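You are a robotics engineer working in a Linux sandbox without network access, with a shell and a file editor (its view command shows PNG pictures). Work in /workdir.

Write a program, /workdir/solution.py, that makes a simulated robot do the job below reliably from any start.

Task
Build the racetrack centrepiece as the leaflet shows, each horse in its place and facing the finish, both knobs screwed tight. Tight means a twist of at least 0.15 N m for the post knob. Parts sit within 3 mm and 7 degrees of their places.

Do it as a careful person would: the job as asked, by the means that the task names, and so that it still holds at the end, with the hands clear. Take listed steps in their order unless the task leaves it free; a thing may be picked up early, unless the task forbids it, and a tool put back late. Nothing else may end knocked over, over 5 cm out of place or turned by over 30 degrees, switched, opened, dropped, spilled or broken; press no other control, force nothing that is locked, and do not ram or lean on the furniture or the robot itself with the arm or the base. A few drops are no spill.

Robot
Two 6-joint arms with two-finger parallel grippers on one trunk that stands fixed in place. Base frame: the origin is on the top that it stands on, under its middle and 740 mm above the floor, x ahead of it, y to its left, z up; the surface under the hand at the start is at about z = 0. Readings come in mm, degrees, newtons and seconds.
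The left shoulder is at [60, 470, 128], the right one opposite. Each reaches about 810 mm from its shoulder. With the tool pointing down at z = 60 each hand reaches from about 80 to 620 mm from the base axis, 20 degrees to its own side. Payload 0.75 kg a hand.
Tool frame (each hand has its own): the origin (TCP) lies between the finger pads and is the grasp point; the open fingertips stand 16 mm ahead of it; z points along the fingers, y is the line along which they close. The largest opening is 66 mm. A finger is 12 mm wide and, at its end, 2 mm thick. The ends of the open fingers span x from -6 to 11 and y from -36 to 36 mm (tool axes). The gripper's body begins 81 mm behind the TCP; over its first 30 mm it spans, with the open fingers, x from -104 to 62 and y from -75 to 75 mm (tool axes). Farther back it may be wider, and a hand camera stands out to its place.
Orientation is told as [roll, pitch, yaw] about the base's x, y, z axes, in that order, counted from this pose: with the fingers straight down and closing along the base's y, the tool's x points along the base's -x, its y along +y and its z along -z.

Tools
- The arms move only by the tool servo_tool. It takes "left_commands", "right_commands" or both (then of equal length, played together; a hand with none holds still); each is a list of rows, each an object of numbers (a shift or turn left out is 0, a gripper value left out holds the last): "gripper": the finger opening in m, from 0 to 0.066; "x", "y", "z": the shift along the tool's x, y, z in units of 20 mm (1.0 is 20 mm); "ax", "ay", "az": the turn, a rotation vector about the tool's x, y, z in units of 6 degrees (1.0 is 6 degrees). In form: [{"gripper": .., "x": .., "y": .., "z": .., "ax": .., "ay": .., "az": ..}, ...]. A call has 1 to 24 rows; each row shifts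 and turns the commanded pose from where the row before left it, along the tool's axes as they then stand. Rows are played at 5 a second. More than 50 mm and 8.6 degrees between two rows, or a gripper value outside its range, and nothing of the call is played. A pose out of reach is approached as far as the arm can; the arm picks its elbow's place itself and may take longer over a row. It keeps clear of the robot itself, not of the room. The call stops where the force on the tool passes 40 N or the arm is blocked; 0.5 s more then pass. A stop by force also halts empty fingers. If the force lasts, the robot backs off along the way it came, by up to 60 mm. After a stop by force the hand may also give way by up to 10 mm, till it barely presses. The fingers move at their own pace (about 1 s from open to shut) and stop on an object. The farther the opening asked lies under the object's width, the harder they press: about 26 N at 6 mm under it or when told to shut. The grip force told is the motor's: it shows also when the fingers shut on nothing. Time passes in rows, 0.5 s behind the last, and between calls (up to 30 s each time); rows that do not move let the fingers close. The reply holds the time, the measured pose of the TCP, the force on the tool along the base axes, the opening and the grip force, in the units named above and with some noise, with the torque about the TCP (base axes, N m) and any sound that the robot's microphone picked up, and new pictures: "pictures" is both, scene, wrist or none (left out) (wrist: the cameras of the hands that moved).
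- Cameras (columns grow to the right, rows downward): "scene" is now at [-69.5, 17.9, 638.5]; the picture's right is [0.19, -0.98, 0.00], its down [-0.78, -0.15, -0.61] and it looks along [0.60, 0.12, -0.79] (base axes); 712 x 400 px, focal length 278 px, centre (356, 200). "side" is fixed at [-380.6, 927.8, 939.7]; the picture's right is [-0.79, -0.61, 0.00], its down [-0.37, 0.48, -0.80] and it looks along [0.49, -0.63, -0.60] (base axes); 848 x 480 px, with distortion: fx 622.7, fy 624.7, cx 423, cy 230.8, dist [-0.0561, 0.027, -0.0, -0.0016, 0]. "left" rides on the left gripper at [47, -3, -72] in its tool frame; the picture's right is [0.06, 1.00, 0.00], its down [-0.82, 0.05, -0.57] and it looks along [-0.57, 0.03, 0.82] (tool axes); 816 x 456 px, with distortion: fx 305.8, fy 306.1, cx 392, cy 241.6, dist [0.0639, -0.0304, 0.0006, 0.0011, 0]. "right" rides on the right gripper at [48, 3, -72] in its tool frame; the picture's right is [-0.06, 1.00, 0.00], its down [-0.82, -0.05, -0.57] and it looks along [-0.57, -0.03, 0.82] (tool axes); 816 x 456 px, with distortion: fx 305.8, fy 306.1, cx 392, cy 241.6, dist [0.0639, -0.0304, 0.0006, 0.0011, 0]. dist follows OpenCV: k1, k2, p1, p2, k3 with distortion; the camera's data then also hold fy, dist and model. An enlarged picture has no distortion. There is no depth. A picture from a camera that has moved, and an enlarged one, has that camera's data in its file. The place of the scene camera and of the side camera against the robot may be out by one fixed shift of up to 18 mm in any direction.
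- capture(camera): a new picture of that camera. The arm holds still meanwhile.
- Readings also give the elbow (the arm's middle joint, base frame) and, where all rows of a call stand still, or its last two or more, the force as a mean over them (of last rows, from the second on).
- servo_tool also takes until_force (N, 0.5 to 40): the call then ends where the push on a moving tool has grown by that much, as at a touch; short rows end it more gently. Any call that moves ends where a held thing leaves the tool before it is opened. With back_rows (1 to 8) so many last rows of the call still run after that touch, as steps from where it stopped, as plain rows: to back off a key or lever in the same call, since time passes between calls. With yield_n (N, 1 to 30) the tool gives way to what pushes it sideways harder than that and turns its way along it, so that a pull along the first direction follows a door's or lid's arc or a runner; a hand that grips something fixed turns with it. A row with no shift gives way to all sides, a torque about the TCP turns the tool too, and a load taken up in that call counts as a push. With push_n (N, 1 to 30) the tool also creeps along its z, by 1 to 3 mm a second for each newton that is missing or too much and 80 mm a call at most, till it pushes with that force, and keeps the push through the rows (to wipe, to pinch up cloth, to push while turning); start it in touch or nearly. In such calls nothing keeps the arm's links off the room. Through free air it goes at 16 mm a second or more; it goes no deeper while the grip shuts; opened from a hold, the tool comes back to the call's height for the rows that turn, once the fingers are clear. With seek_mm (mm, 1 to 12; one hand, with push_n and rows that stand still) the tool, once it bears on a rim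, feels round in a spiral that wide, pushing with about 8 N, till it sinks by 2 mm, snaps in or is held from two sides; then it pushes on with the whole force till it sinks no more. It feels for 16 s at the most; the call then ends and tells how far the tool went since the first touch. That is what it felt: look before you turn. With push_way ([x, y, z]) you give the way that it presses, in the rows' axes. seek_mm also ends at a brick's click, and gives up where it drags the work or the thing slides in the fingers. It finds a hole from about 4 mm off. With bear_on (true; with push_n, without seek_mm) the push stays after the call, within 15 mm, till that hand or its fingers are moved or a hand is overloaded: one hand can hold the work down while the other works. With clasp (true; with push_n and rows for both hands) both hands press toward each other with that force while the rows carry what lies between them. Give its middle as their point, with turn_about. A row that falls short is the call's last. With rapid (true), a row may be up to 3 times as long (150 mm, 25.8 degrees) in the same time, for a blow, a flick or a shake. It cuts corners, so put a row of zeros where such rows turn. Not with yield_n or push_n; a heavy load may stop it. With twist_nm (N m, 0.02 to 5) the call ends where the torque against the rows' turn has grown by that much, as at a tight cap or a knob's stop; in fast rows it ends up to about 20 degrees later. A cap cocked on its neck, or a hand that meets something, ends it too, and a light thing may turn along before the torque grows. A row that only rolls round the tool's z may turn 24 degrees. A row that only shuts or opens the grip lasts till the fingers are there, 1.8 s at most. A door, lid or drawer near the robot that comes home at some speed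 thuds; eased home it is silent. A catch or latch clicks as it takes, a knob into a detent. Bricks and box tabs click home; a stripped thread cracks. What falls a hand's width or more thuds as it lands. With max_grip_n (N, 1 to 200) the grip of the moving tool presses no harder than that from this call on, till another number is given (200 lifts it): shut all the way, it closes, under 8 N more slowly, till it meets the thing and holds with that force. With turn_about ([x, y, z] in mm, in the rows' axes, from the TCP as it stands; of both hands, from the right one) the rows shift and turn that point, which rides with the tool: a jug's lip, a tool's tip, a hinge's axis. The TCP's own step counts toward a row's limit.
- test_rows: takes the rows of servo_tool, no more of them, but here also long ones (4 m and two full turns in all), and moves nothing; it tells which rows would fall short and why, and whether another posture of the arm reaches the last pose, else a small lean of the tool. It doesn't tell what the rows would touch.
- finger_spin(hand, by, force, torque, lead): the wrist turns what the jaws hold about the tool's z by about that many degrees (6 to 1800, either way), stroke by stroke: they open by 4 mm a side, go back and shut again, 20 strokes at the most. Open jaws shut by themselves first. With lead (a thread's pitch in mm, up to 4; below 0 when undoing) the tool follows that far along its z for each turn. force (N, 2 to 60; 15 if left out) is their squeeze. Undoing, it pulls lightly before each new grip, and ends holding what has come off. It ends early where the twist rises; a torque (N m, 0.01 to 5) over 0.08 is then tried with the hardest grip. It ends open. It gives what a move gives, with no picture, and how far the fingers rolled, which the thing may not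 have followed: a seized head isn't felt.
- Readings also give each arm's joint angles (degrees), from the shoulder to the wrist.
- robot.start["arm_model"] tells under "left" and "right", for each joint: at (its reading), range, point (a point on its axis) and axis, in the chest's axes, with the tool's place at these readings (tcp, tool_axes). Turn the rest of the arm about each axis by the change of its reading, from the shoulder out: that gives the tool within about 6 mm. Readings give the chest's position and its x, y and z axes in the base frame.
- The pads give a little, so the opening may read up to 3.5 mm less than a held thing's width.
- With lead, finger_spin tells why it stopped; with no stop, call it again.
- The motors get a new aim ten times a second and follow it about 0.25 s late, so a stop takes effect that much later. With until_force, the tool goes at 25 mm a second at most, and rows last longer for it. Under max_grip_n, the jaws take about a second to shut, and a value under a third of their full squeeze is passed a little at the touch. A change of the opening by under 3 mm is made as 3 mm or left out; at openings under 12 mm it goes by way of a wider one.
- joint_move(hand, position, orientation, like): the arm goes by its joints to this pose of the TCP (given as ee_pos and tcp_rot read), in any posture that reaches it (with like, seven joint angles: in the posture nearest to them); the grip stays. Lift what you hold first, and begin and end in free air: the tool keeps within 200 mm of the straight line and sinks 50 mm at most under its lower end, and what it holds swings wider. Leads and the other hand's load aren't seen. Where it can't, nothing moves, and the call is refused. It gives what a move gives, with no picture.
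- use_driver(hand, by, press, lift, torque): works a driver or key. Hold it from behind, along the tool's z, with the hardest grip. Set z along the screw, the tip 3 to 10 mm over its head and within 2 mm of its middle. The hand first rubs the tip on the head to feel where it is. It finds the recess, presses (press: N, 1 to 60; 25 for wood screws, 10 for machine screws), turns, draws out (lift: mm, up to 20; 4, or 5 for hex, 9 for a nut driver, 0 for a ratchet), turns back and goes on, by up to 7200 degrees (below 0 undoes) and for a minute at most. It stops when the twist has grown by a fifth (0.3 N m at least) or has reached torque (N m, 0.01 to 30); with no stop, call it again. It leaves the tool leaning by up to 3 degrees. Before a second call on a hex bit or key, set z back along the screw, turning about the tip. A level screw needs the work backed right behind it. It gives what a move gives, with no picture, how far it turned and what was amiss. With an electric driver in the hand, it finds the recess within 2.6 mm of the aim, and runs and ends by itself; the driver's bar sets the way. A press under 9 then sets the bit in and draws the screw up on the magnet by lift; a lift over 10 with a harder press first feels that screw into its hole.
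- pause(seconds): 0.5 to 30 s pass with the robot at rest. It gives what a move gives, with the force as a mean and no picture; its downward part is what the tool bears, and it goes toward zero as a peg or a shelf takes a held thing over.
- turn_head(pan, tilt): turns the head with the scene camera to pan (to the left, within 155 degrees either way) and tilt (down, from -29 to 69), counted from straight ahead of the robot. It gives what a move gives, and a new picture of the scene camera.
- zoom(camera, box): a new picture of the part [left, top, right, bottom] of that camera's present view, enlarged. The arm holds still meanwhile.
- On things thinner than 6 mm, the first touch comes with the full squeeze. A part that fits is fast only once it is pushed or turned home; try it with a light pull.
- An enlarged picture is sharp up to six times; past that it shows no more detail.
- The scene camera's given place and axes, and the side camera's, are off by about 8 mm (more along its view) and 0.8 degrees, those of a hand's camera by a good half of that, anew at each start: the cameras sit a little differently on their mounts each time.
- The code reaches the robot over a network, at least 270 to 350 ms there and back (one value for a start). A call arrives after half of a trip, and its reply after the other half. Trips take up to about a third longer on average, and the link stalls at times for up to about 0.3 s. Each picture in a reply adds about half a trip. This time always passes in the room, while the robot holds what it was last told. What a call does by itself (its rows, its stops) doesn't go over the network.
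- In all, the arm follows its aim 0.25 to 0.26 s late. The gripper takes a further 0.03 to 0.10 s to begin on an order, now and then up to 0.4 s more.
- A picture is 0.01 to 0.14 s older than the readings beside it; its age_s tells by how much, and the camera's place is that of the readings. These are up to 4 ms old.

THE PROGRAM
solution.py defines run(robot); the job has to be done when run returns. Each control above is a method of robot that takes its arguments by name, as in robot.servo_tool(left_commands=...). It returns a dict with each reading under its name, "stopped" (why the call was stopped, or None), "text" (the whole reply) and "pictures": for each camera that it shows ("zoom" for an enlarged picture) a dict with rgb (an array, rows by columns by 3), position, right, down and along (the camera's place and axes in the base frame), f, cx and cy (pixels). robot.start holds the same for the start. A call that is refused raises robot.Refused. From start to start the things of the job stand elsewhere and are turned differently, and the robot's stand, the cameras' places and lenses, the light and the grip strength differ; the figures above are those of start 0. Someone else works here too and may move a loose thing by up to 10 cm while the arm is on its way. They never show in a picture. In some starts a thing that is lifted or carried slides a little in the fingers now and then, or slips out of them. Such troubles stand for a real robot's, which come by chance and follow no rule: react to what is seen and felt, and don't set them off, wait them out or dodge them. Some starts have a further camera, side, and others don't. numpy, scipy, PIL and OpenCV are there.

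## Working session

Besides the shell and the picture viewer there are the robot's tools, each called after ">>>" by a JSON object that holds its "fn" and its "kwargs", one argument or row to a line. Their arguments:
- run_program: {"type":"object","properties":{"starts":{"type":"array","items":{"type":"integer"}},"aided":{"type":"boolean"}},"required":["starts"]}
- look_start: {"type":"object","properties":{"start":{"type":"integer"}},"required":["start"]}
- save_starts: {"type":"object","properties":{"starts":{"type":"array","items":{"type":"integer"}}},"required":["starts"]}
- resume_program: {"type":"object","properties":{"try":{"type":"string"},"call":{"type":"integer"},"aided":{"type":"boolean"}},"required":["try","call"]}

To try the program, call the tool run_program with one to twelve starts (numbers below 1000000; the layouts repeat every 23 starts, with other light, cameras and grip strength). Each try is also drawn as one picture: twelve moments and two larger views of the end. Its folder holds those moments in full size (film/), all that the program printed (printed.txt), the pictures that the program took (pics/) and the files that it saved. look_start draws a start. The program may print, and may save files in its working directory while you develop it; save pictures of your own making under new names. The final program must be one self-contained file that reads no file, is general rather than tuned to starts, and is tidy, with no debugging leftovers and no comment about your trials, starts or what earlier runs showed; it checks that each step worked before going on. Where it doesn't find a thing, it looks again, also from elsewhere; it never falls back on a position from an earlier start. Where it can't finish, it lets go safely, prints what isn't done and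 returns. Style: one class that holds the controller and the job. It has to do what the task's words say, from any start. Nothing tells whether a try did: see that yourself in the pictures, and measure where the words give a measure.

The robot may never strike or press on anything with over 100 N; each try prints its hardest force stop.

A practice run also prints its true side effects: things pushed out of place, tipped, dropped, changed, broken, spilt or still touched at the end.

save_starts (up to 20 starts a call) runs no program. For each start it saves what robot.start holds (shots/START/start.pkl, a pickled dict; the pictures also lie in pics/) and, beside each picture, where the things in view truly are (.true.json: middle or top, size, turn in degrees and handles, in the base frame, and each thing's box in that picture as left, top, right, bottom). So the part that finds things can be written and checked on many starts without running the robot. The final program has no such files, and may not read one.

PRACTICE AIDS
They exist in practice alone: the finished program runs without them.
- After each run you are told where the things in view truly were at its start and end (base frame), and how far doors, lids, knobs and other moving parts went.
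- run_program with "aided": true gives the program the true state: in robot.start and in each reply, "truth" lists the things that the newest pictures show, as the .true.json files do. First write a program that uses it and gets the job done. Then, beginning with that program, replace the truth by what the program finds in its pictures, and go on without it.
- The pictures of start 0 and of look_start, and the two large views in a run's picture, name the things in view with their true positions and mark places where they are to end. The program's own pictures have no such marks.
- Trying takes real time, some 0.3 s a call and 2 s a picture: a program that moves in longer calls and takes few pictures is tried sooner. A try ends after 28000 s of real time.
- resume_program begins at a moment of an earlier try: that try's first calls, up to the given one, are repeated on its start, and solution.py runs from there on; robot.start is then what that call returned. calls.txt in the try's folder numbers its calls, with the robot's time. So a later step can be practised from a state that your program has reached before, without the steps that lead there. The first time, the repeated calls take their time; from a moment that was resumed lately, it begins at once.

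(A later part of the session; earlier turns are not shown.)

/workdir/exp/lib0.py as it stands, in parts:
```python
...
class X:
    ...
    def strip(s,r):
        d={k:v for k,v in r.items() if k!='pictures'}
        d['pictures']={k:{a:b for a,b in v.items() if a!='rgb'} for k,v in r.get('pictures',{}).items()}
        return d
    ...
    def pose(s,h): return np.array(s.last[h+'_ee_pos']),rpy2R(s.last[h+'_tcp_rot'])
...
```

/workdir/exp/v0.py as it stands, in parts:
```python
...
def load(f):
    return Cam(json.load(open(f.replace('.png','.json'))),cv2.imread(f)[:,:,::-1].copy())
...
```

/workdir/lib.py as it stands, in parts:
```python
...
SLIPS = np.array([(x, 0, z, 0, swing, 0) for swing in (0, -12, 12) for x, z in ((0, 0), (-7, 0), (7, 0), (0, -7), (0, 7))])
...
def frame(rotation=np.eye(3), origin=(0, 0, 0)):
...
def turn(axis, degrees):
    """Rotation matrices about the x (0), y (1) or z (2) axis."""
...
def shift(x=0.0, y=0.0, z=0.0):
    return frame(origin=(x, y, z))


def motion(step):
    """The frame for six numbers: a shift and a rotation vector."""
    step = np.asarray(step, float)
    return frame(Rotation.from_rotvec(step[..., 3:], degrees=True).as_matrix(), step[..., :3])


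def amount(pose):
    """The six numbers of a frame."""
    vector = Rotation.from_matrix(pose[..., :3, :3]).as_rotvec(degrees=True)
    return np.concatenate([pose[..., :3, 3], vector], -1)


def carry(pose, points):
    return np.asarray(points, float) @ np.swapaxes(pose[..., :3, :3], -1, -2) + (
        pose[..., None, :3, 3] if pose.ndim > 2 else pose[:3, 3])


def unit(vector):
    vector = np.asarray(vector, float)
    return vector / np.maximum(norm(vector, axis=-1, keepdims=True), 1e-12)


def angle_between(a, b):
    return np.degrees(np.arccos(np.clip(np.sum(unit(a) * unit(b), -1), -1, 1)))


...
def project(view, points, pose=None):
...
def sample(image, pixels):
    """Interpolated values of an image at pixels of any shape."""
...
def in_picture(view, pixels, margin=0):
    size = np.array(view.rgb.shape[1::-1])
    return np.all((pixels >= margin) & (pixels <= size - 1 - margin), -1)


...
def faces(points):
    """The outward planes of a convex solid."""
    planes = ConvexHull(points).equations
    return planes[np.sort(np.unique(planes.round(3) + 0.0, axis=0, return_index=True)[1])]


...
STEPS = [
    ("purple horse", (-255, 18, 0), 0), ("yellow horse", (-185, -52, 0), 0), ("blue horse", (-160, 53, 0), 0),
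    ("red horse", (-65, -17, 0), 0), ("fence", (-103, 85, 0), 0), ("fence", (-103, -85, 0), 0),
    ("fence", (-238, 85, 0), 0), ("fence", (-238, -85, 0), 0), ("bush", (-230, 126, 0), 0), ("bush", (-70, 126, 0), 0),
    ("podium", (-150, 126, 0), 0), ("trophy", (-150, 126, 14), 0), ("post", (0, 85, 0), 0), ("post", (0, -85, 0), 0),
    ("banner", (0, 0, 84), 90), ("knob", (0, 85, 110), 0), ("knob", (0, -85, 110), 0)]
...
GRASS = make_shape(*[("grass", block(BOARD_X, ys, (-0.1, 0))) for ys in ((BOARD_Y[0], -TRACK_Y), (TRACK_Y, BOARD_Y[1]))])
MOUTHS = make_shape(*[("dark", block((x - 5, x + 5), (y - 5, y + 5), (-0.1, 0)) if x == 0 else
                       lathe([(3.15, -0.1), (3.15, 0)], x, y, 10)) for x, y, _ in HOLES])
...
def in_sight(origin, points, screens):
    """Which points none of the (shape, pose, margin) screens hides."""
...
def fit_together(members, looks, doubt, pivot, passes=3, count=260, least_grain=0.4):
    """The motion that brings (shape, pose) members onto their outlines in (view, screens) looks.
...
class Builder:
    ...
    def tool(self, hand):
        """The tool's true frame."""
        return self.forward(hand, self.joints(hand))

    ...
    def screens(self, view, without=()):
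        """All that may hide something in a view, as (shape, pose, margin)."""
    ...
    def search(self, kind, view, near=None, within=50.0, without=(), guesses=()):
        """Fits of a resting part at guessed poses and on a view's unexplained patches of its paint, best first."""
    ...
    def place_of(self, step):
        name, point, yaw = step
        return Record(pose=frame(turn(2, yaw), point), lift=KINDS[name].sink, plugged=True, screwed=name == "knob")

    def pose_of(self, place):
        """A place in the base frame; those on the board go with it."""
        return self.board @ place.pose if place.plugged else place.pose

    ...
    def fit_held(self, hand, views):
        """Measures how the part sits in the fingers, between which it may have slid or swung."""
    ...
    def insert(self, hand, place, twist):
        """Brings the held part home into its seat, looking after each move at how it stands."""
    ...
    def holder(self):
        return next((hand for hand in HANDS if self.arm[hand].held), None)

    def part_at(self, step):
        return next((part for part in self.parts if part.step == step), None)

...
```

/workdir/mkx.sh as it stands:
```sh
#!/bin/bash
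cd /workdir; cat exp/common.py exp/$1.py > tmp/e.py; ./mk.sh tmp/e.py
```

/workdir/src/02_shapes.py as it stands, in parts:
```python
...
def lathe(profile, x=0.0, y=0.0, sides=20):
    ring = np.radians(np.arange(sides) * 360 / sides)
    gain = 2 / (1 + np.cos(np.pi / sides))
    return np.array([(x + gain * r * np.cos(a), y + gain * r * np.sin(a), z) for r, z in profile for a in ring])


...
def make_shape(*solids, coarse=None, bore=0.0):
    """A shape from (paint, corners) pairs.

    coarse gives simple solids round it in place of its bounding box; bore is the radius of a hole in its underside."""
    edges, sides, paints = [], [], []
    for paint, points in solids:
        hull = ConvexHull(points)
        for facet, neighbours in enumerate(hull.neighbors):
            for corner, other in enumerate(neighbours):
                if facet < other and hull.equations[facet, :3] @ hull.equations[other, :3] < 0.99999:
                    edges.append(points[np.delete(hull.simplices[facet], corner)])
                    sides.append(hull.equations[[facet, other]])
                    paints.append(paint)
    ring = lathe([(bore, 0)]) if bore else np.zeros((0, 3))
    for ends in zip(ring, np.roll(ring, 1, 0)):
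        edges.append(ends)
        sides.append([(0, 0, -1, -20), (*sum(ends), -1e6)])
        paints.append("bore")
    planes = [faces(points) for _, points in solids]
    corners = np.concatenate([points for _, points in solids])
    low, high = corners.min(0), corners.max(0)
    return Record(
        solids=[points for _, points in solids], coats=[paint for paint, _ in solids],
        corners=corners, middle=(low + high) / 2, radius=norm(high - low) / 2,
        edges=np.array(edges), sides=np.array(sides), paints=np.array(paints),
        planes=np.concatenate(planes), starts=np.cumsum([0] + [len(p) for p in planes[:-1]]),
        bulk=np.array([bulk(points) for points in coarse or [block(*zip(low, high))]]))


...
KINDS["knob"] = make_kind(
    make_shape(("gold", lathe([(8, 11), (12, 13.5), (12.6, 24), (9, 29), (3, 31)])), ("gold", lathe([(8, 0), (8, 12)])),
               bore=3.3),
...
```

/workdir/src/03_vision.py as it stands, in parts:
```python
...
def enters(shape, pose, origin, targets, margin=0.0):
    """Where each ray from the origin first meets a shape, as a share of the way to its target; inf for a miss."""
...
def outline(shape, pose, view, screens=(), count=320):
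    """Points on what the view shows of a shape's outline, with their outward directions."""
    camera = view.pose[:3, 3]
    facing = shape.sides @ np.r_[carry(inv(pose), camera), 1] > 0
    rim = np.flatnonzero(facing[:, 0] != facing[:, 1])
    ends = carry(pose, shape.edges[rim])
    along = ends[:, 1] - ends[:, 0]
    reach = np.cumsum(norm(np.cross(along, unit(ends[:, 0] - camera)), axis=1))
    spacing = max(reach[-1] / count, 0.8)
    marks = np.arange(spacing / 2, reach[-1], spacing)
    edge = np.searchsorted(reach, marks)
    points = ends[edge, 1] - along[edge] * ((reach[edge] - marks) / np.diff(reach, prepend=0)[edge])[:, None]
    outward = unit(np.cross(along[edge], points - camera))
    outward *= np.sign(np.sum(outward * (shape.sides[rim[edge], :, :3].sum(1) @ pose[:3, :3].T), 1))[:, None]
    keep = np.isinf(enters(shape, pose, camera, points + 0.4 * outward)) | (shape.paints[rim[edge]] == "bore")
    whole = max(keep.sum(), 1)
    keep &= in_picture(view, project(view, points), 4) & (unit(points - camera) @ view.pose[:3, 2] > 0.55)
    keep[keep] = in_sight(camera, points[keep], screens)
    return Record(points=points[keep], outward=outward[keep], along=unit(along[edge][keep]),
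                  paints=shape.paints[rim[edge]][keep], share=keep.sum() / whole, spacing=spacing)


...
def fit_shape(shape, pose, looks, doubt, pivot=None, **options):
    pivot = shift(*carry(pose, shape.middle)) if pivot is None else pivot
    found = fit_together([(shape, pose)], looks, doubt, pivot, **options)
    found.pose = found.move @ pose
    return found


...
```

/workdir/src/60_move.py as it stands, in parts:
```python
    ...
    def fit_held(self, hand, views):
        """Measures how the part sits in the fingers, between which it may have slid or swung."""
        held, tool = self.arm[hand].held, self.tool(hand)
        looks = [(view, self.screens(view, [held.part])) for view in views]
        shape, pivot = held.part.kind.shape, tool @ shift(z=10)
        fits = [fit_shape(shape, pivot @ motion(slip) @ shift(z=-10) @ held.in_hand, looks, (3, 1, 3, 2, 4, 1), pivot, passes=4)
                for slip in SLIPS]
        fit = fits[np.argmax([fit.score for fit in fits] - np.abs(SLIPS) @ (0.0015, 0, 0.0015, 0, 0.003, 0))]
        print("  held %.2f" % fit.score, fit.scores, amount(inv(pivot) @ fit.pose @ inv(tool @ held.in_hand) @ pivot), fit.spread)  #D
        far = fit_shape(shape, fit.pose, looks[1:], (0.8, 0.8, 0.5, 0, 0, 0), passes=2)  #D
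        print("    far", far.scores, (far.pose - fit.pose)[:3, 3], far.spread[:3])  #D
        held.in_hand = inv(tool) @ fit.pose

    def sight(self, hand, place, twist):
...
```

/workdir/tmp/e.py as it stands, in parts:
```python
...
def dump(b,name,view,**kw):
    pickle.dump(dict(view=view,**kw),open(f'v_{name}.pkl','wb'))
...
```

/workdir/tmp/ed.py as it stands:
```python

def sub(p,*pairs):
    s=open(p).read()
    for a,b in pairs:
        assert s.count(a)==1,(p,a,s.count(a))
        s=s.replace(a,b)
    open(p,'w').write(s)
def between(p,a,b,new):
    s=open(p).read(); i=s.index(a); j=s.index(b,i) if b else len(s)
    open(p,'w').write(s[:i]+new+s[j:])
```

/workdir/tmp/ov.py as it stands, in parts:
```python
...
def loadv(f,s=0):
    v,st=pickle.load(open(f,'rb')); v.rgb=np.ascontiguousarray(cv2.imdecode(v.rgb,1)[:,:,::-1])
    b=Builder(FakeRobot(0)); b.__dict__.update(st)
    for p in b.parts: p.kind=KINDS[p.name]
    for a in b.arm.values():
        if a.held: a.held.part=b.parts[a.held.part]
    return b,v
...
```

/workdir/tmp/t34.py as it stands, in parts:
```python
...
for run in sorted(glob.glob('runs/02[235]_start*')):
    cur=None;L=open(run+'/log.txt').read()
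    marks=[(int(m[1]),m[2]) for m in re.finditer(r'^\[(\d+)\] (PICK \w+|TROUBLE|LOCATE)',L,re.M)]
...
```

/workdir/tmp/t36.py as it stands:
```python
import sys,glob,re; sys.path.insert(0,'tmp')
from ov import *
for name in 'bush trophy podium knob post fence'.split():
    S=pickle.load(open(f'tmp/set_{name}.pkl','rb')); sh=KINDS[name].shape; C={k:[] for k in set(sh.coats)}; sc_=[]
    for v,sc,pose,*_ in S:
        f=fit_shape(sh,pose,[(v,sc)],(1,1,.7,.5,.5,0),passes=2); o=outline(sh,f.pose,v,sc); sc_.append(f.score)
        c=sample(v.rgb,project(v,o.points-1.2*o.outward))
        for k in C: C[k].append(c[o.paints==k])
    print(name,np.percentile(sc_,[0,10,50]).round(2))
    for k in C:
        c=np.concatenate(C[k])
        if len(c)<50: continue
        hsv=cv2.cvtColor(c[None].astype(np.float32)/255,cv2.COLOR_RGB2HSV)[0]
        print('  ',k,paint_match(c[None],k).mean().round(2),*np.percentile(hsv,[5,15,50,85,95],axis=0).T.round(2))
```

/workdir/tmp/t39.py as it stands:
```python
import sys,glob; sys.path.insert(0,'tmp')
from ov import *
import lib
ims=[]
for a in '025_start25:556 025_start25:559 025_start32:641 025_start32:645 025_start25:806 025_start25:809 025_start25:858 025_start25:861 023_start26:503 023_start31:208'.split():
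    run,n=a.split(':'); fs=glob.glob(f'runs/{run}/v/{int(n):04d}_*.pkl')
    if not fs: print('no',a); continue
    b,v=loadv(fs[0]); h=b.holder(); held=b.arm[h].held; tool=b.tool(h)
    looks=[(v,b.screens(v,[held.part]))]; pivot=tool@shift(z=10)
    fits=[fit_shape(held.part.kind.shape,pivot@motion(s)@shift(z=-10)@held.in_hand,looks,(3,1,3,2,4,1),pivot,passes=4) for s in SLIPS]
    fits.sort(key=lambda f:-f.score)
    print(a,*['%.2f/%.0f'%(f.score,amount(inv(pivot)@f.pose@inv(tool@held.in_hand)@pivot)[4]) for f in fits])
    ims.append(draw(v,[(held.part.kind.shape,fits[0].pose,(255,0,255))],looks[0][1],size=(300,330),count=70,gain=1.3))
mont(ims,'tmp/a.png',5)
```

View /workdir/tmp/a.png

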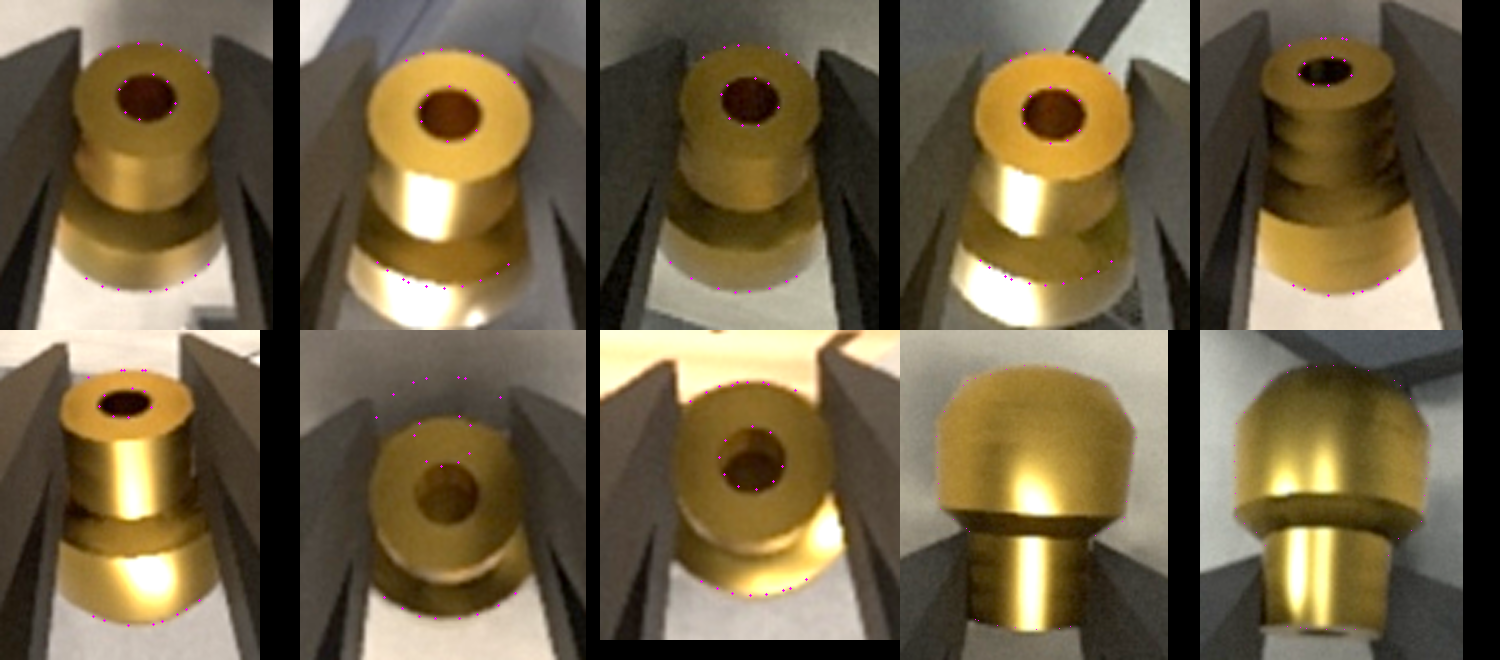

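```bash
cd /workdir && cat > tmp/e1.py <<'EOF'
from ed import *
sub('src/02_shapes.py',
('''    coarse gives simple solids round it in place of its bounding box; bore is the radius of a hole in its underside."""
''','''    coarse gives simple solids round it in place of its bounding box. bore is the radius of a hole in the underside
    of a piece of turned metal, whose sharp edges show even within its outline."""
'''),
('''        sides.append([(0, 0, -1, -20), (*sum(ends), -1e6)])
        paints.append("bore")
''','''        sides.append([(0, 0, -1, -20), (*sum(ends), -1e6)])
        paints.append("bore")
    sides = np.array(sides)
'''),
('''        edges=np.array(edges), sides=np.array(sides), paints=np.array(paints),
''','''        edges=np.array(edges), sides=sides, paints=np.array(paints),
        sharp=(bore > 0) & (angle_between(sides[:, 0, :3], sides[:, 1, :3]) > 48),
'''),
('''("gold", lathe([(8, 0), (8, 12)])),''','''("gold", lathe([(8, 0), (8, 16)])),'''))
sub('src/03_vision.py',
('''    rim = np.flatnonzero(facing[:, 0] != facing[:, 1])
''','''    rim = np.flatnonzero(facing.any(1) & (shape.sharp | ~facing.all(1)))
'''),
('''    keep = np.isinf(enters(shape, pose, camera, points + 0.4 * outward)) | (shape.paints[rim[edge]] == "bore")
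''','''    keep = enters(shape, pose, camera, points + 0.4 * outward) >= np.where(
        shape.sharp[rim[edge]], 1 - 1.2 / norm(points - camera, axis=1), np.inf)
'''))
sub('src/60_move.py',
('''        fits = [fit_shape(shape, pivot @ motion(slip) @ shift(z=-10) @ held.in_hand, looks, (3, 1, 3, 2, 4, 1), pivot, passes=4)
                for slip in SLIPS]
        fit = fits[np.argmax([fit.score for fit in fits] - np.abs(SLIPS) @ (0.0015, 0, 0.0015, 0, 0.003, 0))]
        print("  held %.2f" % fit.score, fit.scores, amount(inv(pivot) @ fit.pose @ inv(tool @ held.in_hand) @ pivot), fit.spread)  #D
        far = fit_shape(shape, fit.pose, looks[1:], (0.8, 0.8, 0.5, 0, 0, 0), passes=2)  #D
        print("    far", far.scores, (far.pose - fit.pose)[:3, 3], far.spread[:3])  #D
        held.in_hand = inv(tool) @ fit.pose
''','''        best = None
        for _ in range(3):
            fits = [fit_shape(shape, pivot @ motion(slip) @ shift(z=-10) @ held.in_hand, looks, (3, 1, 3, 2, 4, 1), pivot, passes=4)
                    for slip in SLIPS]
            fit = fits[np.argmax([fit.score for fit in fits] - np.abs(SLIPS) @ (0.0015, 0, 0.0015, 0, 0.003, 0))]
            slip = amount(inv(pivot) @ fit.pose @ inv(tool @ held.in_hand) @ pivot)
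            print("  held %.2f" % fit.score, fit.scores, slip, fit.spread)  #D
            if best and fit.score < best.score + 0.08:
                break
            best, held.in_hand = fit, inv(tool) @ fit.pose
            if norm(slip) < 9:
                break
        return best.score
'''))
EOF
python3 tmp/e1.py; ./mkx.sh e9; python3 tmp/t39.py; python3 tmp/t36.py | grep -v "^  "
```

```text
025_start25:556 0.86/-5 0.86/-5 0.86/-5 0.85/-6 0.85/-4 0.85/-6 0.85/-5 0.84/-6 0.84/-7 0.83/-7 0.74/6 0.69/7 0.67/19 0.60/10 0.51/18
025_start25:559 0.80/-3 0.80/-2 0.80/-3 0.79/-2 0.79/-4 0.79/-4 0.79/-3 0.77/8 0.77/9 0.77/-4 0.77/-4 0.76/9 0.75/10 0.64/23 0.58/12
025_start32:641 0.80/-5 0.80/-5 0.80/-5 0.79/-6 0.79/-6 0.79/-6 0.79/-6 0.78/-4 0.78/-7 0.77/-7 0.70/7 0.62/10 0.59/11 0.54/10 0.52/18
025_start32:645 0.83/-21 0.82/-20 0.81/-20 0.80/-20 0.78/-19 0.73/-8 0.63/5 0.63/6 0.63/6 0.62/6 0.61/1 0.58/-1 0.54/-5 0.40/4 0.34/20
025_start25:806 0.88/1 0.88/1 0.88/1 0.87/2 0.86/1 0.86/2 0.86/0 0.85/3 0.85/-0 0.65/5 0.63/-14 0.62/-13 0.62/-12 0.61/-10 0.59/12
025_start25:809 0.92/2 0.91/3 0.90/2 0.90/2 0.90/2 0.90/3 0.89/3 0.89/1 0.89/2 0.89/1 0.88/1 0.87/1 0.82/-0 0.61/-12 0.56/-12
025_start25:858 0.56/12 0.55/13 0.50/4 0.49/15 0.49/11 0.47/8 0.43/7 0.41/-8 0.38/-3 0.35/-10 0.34/-11 0.34/2 0.33/10 0.33/-4 0.29/-12
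025_start25:861 0.77/17 0.76/17 0.75/18 0.56/-4 0.54/-1 0.53/-1 0.52/-2 0.51/5 0.51/-10 0.50/-9 0.49/-12 0.49/-8 0.47/-12 0.38/9 0.34/7
023_start26:503 0.83/7 0.83/5 0.82/5 0.82/6 0.81/7 0.81/7 0.80/8 0.79/5 0.71/11 0.61/-11 0.57/-4 0.56/-4 0.44/4 0.42/-7 0.41/-9
023_start31:208 0.75/-3 0.71/-6 0.71/-4 0.71/-6 0.71/-5 0.69/3 0.68/12 0.67/4 0.67/10 0.67/9 0.65/7 0.47/3 0.47/-13 0.47/8 0.38/-15
bush [0.51 0.66 0.75]
trophy [0.62 0.71 0.75]
podium [0.43 0.75 0.87]
knob [0.37 0.55 0.81]
post [0.58 0.69 0.79]
fence [0.51 0.67 0.8 ]
```

View /workdir/tmp/a.png

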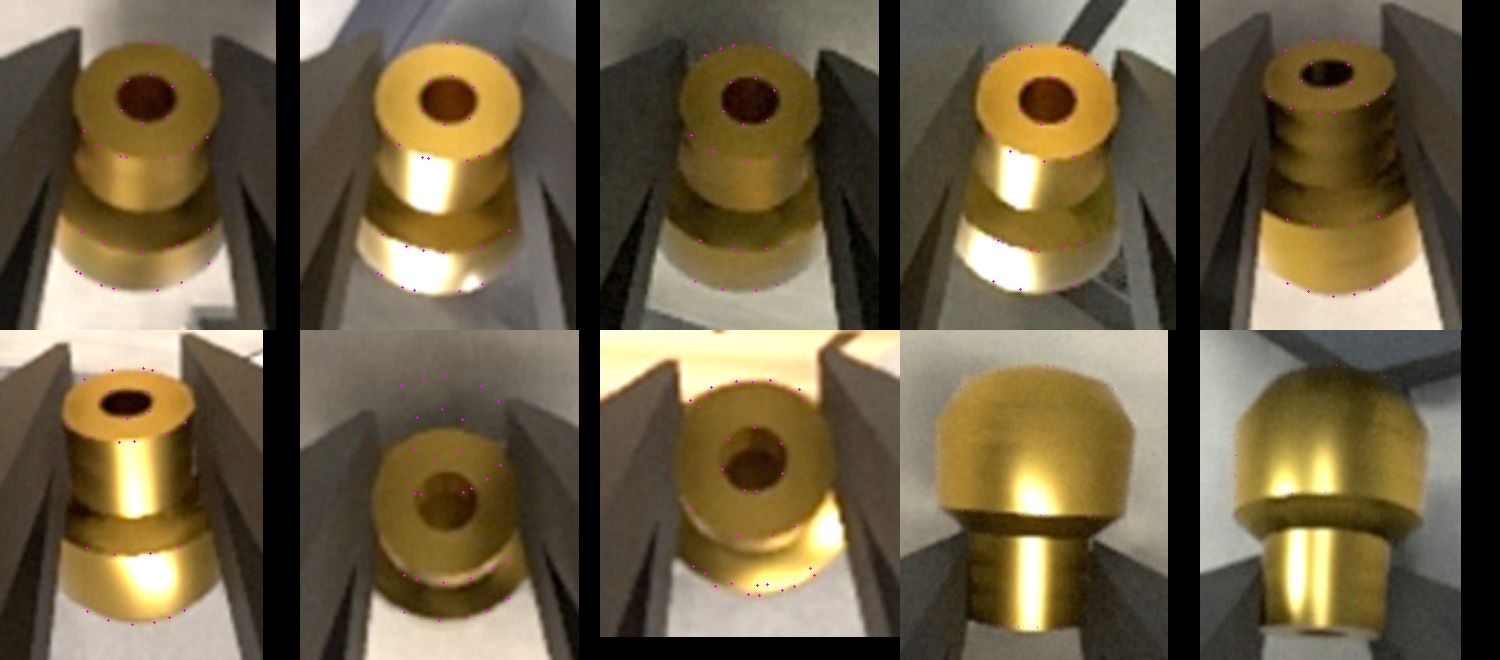

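```bash
cd /workdir && cat > tmp/e1.py <<'EOF'
from ed import *
sub('src/03_vision.py',
('''    rim = np.flatnonzero(facing.any(1) & (shape.sharp | ~facing.all(1)))
''','''    sharp = shape.sharp & (norm(pose[:3, 3] - camera) < 120)
    rim = np.flatnonzero(facing.any(1) & (sharp | ~facing.all(1)))
'''),('''        shape.sharp[rim[edge]], 1''','''        sharp[rim[edge]], 1'''))
sub('src/02_shapes.py',('whose sharp edges show even within its outline.','whose sharp edges show from close by even within its outline.'))
EOF
python3 tmp/e1.py; ./mkx.sh e9; cat > tmp/t40.py <<'EOF'
import sys,glob,re; sys.path.insert(0,'tmp')
from ov import *
S=[]
for run in sorted(glob.glob('runs/02[35]_start*')):
    L=open(run+'/log.txt').read()
    for m in re.finditer(r'^\[(\d+)\] MOVE',L[L.find('PICK knob'):] if 'PICK knob' in L else '',re.M):
        fs=glob.glob(f'{run}/v/{int(m[1]):04d}_[lr]*.pkl')
        if not fs: continue
        b,v=loadv(fs[0]); h=b.holder()
        if not h: continue
        held=b.arm[h].held
        so=sys.stdout; sys.stdout=None; sc=b.fit_held(h,[v]); sys.stdout=so
        if sc>0.6: S.append((v,b.screens(v,[held.part]),b.tool(h)@held.in_hand,sc,fs[0]))
        else: print(fs[0],sc)
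print(len(S),np.percentile([s[3] for s in S],[0,10,50]))
def mk(p):
    rn,r1,z1,r2,z2,r3,z3,bore=p
    return make_shape(("gold", lathe([(rn, 11), (r1, z1), (r2, z2), (r3, z3), (3, 31)])), ("gold", lathe([(rn, 0), (rn, 16)])),bore=bore)
def ev(p):
    sh=mk(p); return np.mean([fit_shape(sh,pose,[(v,sc)],(1,1,1,2,2,2),passes=2).score for v,sc,pose,*_ in S])
p=np.array([8,12,13.5,12.6,24,9,29,3.3]); best=ev(p); print(best)
for step in (.5,.25):
  for _ in range(2):
    for i in range(len(p)):
        for s in (1,-1):
            while True:
                q=p.copy(); q[i]+=s*step; e=ev(q)
                if e>best+.001: best,p=e,q
                else: break
    print(p,best,flush=True)
EOF
time python3 tmp/t40.py
```

```text
54 [0.69 0.75 0.85]
0.8427992147257782
[ 8.  12.  13.5 12.6 23.5  9.  29.   3.3] 0.8455577033775247
[ 8.  12.  13.5 12.6 23.5  9.  29.   3.3] 0.8455577033775247
[ 8.   12.   13.75 12.6  23.5   9.   29.    3.3 ] 0.8484183013678458
[ 8.   12.   13.75 12.6  23.5   9.   29.    3.3 ] 0.8484183013678458
real	0m38.071s
user	0m37.772s
sys	0m0.484s
```

```bash
cd /workdir && cat > tmp/t41.py <<'EOF'
import sys,glob,re; sys.path.insert(0,'tmp')
from ov import *
for run in sys.argv[1:]:
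    L=open(run+'/log.txt').read(); n0=int(re.search(r'^\[(\d+)\] PICK knob',L,re.M)[1])-2
    print(run,re.findall(r'^\[(\d+)\] TIGHTEN',L,re.M))
    for f in sorted(glob.glob(run+'/v/*_z*.pkl')):
        n=int(f.split('/')[-1][:4])
        if n<n0: continue
        b,v=loadv(f); out=[]
        for step in STEPS[12:14]:
            p=b.part_at(step); pose=b.pose_of(b.place_of(step)); sc=b.screens(v,[p])
            e=fit_together([(GRASS,b.board),(MOUTHS,b.board)]+[(q.kind.shape,q.pose) for q in b.parts if q.name in('fence','red horse')],[(v,b.screens(v))],(3,3,1,0,0,0),frame(v.pose[:3,:3],pose[:3,3]),4,500)
            fit=fit_shape(p.kind.shape,e.move@pose,[(v,sc)],(.3,.3,2,1,1,0),pivot=e.move@pose,passes=4)
            out.append('%.2f %.2f/%.2f dz %5.1f tilt %s'%(e.score,fit.score,fit.share,(fit.pose-e.move@pose)[2,3],amount(inv(e.move@pose)@fit.pose)[3:5].round(1)) if fit.share>.4 else ' '*40)
        if any(o.strip() for o in out): print(f.split('/')[-1].ljust(16),*out)
EOF
python3 tmp/t41.py runs/025_start25 runs/025_start30
```

```text
runs/025_start25 ['654', '908']
0546_zleft.pkl   0.64 0.83/0.56 dz   0.4 tilt [-0.2  0.1] 0.64 0.73/0.53 dz   0.4 tilt [0.4 0.2]
0580_zscene.pkl                                           0.69 0.76/0.63 dz   0.8 tilt [ 0.3 -0.1]
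0581_zscene.pkl  0.70 0.82/0.46 dz   1.0 tilt [-0.1 -0.1] 0.70 0.81/0.63 dz   0.5 tilt [ 0.2 -0. ]
0582_zleft.pkl   0.62 0.70/0.61 dz   1.1 tilt [-0.4  0. ] 0.62 0.76/0.59 dz   0.8 tilt [0.3 0.1]
0583_zright.pkl  0.64 0.78/0.65 dz   0.4 tilt [-0.2  0.2] 0.64 0.76/0.67 dz   0.4 tilt [0.1 0.2]
0584_zscene.pkl                                           0.69 0.75/0.63 dz   0.9 tilt [ 0.3 -0.1]
0619_zscene.pkl                                           0.69 0.77/0.63 dz   0.8 tilt [ 0.3 -0. ]
0821_zscene.pkl                                           0.69 0.79/0.63 dz   1.1 tilt [0.2 0.2]
0822_zscene.pkl                                           0.72 0.78/0.63 dz   1.0 tilt [0.2 0.2]
0823_zleft.pkl   0.63 0.50/0.52 dz  -0.1 tilt [-0.6  0. ] 0.63 0.74/0.59 dz   1.0 tilt [0.  0.2]
0832_zscene.pkl                                           0.69 0.79/0.63 dz   1.2 tilt [0.2 0.2]
0872_zscene.pkl                                           0.69 0.77/0.63 dz   1.2 tilt [0.2 0.2]
0893_zscene.pkl                                           0.59 0.68/0.57 dz   0.8 tilt [-0.2  0.3]
0900_zscene.pkl                                           0.62 0.64/0.54 dz   0.6 tilt [-0.2  0.2]
0907_zscene.pkl                                           0.63 0.59/0.54 dz   0.2 tilt [-0.4  0.1]
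1049_zscene.pkl                                           0.65 0.60/0.52 dz   1.9 tilt [-0.   0.7]
1053_zscene.pkl                                           0.69 0.62/0.53 dz   2.0 tilt [-0.1  0.5]
1054_zscene.pkl                                           0.72 0.62/0.54 dz   0.7 tilt [-0.1  0.4]
1055_zleft.pkl   0.63 0.55/0.51 dz   0.1 tilt [0.1 0.1] 0.63 0.46/0.50 dz   0.3 tilt [0.7 0. ]
1056_zright.pkl  0.67 0.60/0.56 dz   1.8 tilt [ 0.7 -0.6] 0.67 0.60/0.59 dz   1.2 tilt [0.6 0.3]
runs/025_start30 ['626', '825']
0569_zleft.pkl   0.70 0.74/0.55 dz   0.2 tilt [-0.1  0.1] 0.70 0.63/0.50 dz   0.2 tilt [0.  0.1]
0810_zscene.pkl                                           0.65 0.87/0.44 dz  -0.0 tilt [-0.2  0. ]
0817_zscene.pkl                                           0.63 0.83/0.45 dz  -0.0 tilt [-0.2 -0.2]
0824_zscene.pkl                                           0.66 0.68/0.42 dz  -0.1 tilt [-0.5 -0.4]
0967_zscene.pkl                                           0.64 0.64/0.47 dz   0.0 tilt [-0.4 -0.5]
0972_zscene.pkl                                           0.65 0.61/0.58 dz   0.1 tilt [-0.3  0.1]
0973_zscene.pkl                                           0.72 0.66/0.57 dz   1.1 tilt [-0.2  0.1]
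0974_zleft.pkl   0.63 0.61/0.50 dz   0.5 tilt [-0.6 -0.2] 0.63 0.57/0.51 dz  -0.3 tilt [-1.   0.1]
0975_zright.pkl  0.50 0.65/0.54 dz  -0.7 tilt [-0.5 -0.2] 0.50 0.60/0.55 dz   0.2 tilt [-0.1  0. ]
```

```bash
cd /workdir && cat > tmp/t42.py <<'EOF'
import sys,glob,re; sys.path.insert(0,'tmp')
from ov import *
ims=[];S=[]
for run in sorted(glob.glob('runs/02[35]_start*')):
    L=open(run+'/log.txt').read(); m=re.search(r'^\[(\d+)\] PICK banner',L,re.M)
    if not m: continue
    n0=int(m[1])
    for f in sorted(glob.glob(run+'/v/*.pkl')):
        n=int(f.split('/')[-1][:4])
        if not n0-12<n<n0+22: continue
        b,v=loadv(f); p=[p for p in b.parts if p.name=='banner'][0]; h=b.holder()
        pose=p.pose if p.pose is not None else b.tool(h)@b.arm[h].held.in_hand if h else p.last
        sc=b.screens(v,[p]); fit=fit_shape(p.kind.shape,pose,[(v,sc)],(3,3,2,1,1,1),passes=4)
        if fit.score<.6: continue
        for side in (0,180):
            face=fit.pose@frame(turn(2,side))
            x,z=np.meshgrid(np.arange(-96,96,.5),np.arange(26,0,-.5))
            pts=carry(face,np.stack([x,0*x-9,z],-1))
            cosv=unit(v.pose[:3,3]-pts.mean((0,1)))@-face[:3,1]
            if cosv<.25: continue
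            px=project(v,pts); ok=in_picture(v,px)&in_sight(v.pose[:3,3],pts.reshape(-1,3),sc).reshape(x.shape)
            if ok[:,100:-100].mean()<.5: continue
            ims.append((sample(v.rgb,px)*ok[...,None])[:,:,::-1].copy()); S.append((f,side,cosv))
print(len(ims)); pickle.dump((ims,S),open('tmp/faces.pkl','wb'))
ims=ims[:40]; ims+=[ims[0]*0]*(-len(ims)%4)
cv2.imwrite('tmp/a.png',np.vstack([np.hstack(ims[i:i+4]) for i in range(0,len(ims),4)]))
EOF
python3 tmp/t42.py
```

```text
18
```

View /workdir/tmp/a.png

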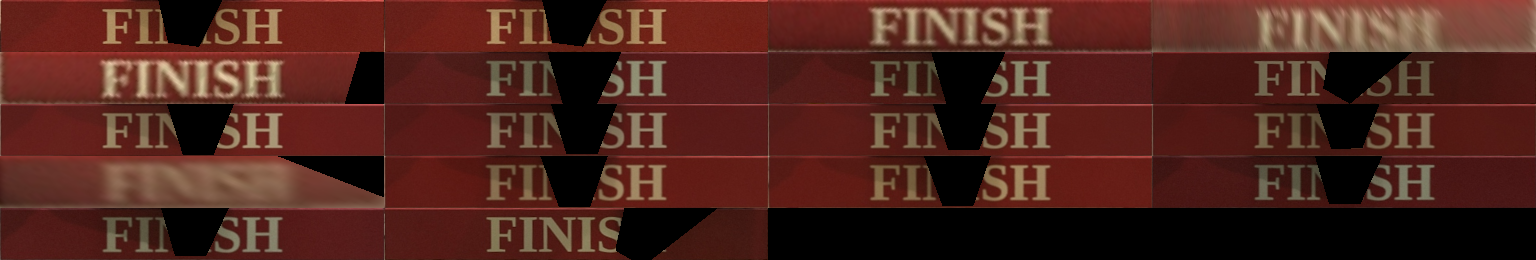

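```bash
cd /workdir && cat > tmp/t43.py <<'EOF'
import pickle,numpy as np
ims,S=pickle.load(open('tmp/faces.pkl','rb'))
x=np.arange(-96,96,.5)
P=np.array([np.where((im[14:38,:,1]>0).all(0),im[14:38,:,1].mean(0),np.nan) for im in ims]); P=(P-np.nanmin(P,1,keepdims=True)); P/=np.nanmax(P,1,keepdims=True)
m=np.nanmean(P,0); print(' '.join('%g:%d'%(a,10*b) for a,b in zip(x[98:288:2],m[98:288:2])))
ST=np.array([-40.5,-25,7.5,30.5,40.5])
for p,s in zip(P,S):
    ok=np.isfinite(p)&(abs(x)<46)
    print(*['%.2f'%max(np.corrcoef(p[ok],(abs(x[ok,None]-w*ST-d).min(1)<1.9))[0,1] for d in np.arange(-3,3.1,.5)) for w in (1,-1)],'%.2f'%s[2],end=' | ')
EOF
python3 tmp/t43.py; sed -n 175,250p src/03_vision.py
```

```text
-47:0 -46:0 -45:0 -44:0 -43:3 -42:7 -41:8 -40:8 -39:7 -38:2 -37:2 -36:1 -35:1 -34:3 -33:3 -32:1 -31:1 -30:0 -29:0 -28:0 -27:1 -26:5 -25:7 -24:7 -23:7 -22:4 -21:1 -20:0 -19:0 -18:0 -17:1 -16:6 -15:5 -14:2 -13:3 -12:3 -11:4 -10:6 -9:6 -8:6 -7:6 -6:6 -5:6 -4:7 -3:7 -2:4 -1:3 0:2 1:2 2:3 3:6 4:8 5:8 6:8 7:7 8:4 9:3 10:3 11:3 12:4 13:5 14:5 15:4 16:3 17:3 18:3 19:4 20:4 21:6 22:6 23:4 24:1 25:1 26:1 27:3 28:8 29:9 30:9 31:8 32:3 33:2 34:2 35:2 36:2 37:2 38:4 39:8 40:9 41:9 42:8 43:3 44:1 45:1 46:1 47:1
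0.75 0.25 0.96 | 0.74 0.25 0.95 | 0.56 0.13 0.73 | 0.54 0.13 0.26 | 0.58 0.11 0.61 | 0.72 0.20 0.95 | 0.71 0.21 0.94 | 0.70 0.26 0.96 | 0.73 0.21 0.97 | 0.74 0.21 0.97 | 0.73 0.21 0.97 | 0.73 0.22 0.96 | 0.41 0.12 0.30 | 0.70 0.18 0.97 | 0.70 0.19 0.96 | 0.72 0.19 0.95 | 0.71 0.20 0.94 | 0.42 0.16 0.97 |     return found


def stamp(image, view, corners, value):
    """Paints a convex solid's place in a view."""
    if carry(inv(view.pose), corners)[:, 2].min() > 5:
        cv2.fillConvexPoly(image, cv2.convexHull(project(view, corners).clip(-9999, 9999).astype(np.int32)), value)


def paint_map(view, paint, known, grounds=None):
    """Where a view shows a paint outside the known (shape, pose) pairs and, given grounds, unlike what lies round it."""
    rgb = cv2.GaussianBlur(view.rgb, (0, 0), 0.8)
    found = paint_match(rgb, paint)
    if grounds is not None:
        shrink = min(view.pose[2, 3] / view.focal[0] / 5, 1)
        ground = cv2.medianBlur(cv2.resize(rgb, None, fx=shrink, fy=shrink, interpolation=cv2.INTER_AREA), 21)
        ground = cv2.resize(ground, rgb.shape[1::-1]).astype(np.float32)
        labels = np.zeros(rgb.shape[:2], np.uint8)
        for label, corners in enumerate(grounds, 1):
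            stamp(labels, view, corners, label)
        for label in np.unique(labels[labels > 0]):
            ground[labels == label] = np.median(rgb[labels == label], 0)
        unlike = norm(rgb - ground, axis=2) / (ground.mean(2) + 30)
        found *= np.clip(unlike / np.where(labels > 0, 0.3, 0.12) - 0.7, 0, 1)
    for shape, pose in known:
        for solid in shape.solids:
            stamp(found, view, carry(pose, solid), 0)
    return found


def resting(kind, rest, place, floor):
    """The pose of a part that is turned by rest and lies on a floor with its middle over a place."""
    height = floor - (kind.shape.corners @ rest.T)[:, 2].min()
    return frame(rest, np.r_[np.asarray(place)[:2] - (rest @ kind.shape.middle)[:2], height])


def placings(kind, view, found, seed, floor):
    """Poses near a point in which a part would cover the most of a paint map, each with a handicap for rare rests."""
    span = max(kind.shape.radius / 3, 6)
    shifts = np.stack(np.meshgrid(*[np.linspace(-span, span, min(int(span / 2.5), 8) * 2 + 1)] * 2, 0), -1).reshape(-1, 3)
    trials = []
    for order, rest in enumerate(kind.rests):
        plugged = floor > 0 and rest[2, 2] > 0.99
        pose = resting(kind, rest, (0, 0), floor - kind.foot * plugged)
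        centre = carry(pose, kind.core.mean(0))
        place = onto_level(view, project(view, seed), centre[2])[0] * (1, 1, 0)
        sweep = 360 / len(kind.symmetry) if abs(rest[2, 2]) > 0.99 else 360
        poses = frame(turn(2, np.arange(0, sweep, min(400 / kind.shape.radius, 24))), place) @ shift(*-centre[:2]) @ pose
        cover = sample(found, project(view, carry(poses, kind.core)[:, None] + shifts[:, None])).mean(2)
        cover -= 0.001 * norm(shifts, axis=1)
        for k in np.argsort(-cover.max(1))[:15 if kind.round else 4]:
            trials.append((cover[k].max(), shift(*shifts[cover[k].argmax()]) @ poses[k], 0.1 * (order > 0)))
    most = max(trial[0] for trial in trials)
    return [trial[1:] for trial in trials if trial[0] > max(0.3, 0.75 * most)]


def tumblings(kind, maps, point, count=600):
    """Poses of any attitude near a point in which a part covers the most of several (view, paint map) pairs."""
    chance = np.random.default_rng(0)
    centre = kind.core.mean(0)

    def cover(poses):
        return sum(sample(found, project(view, carry(poses, kind.core[:60] - centre))).mean(1) for view, found in maps)

    poses = frame(Rotation.random(count, 0).as_matrix(), chance.normal(point, 8, (count, 3)))
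    covers = cover(poses)
    for size in np.geomspace(10, 1, 50):
        trials = poses @ motion(chance.normal(0, np.repeat([size, np.degrees(size / kind.shape.radius)], 3), (count, 6)))
        gains = cover(trials) - covers
        poses[gains > 0], covers = trials[gains > 0], covers + np.maximum(gains, 0)
    return poses[np.argsort(-covers)[:80]] @ shift(*-centre)
```

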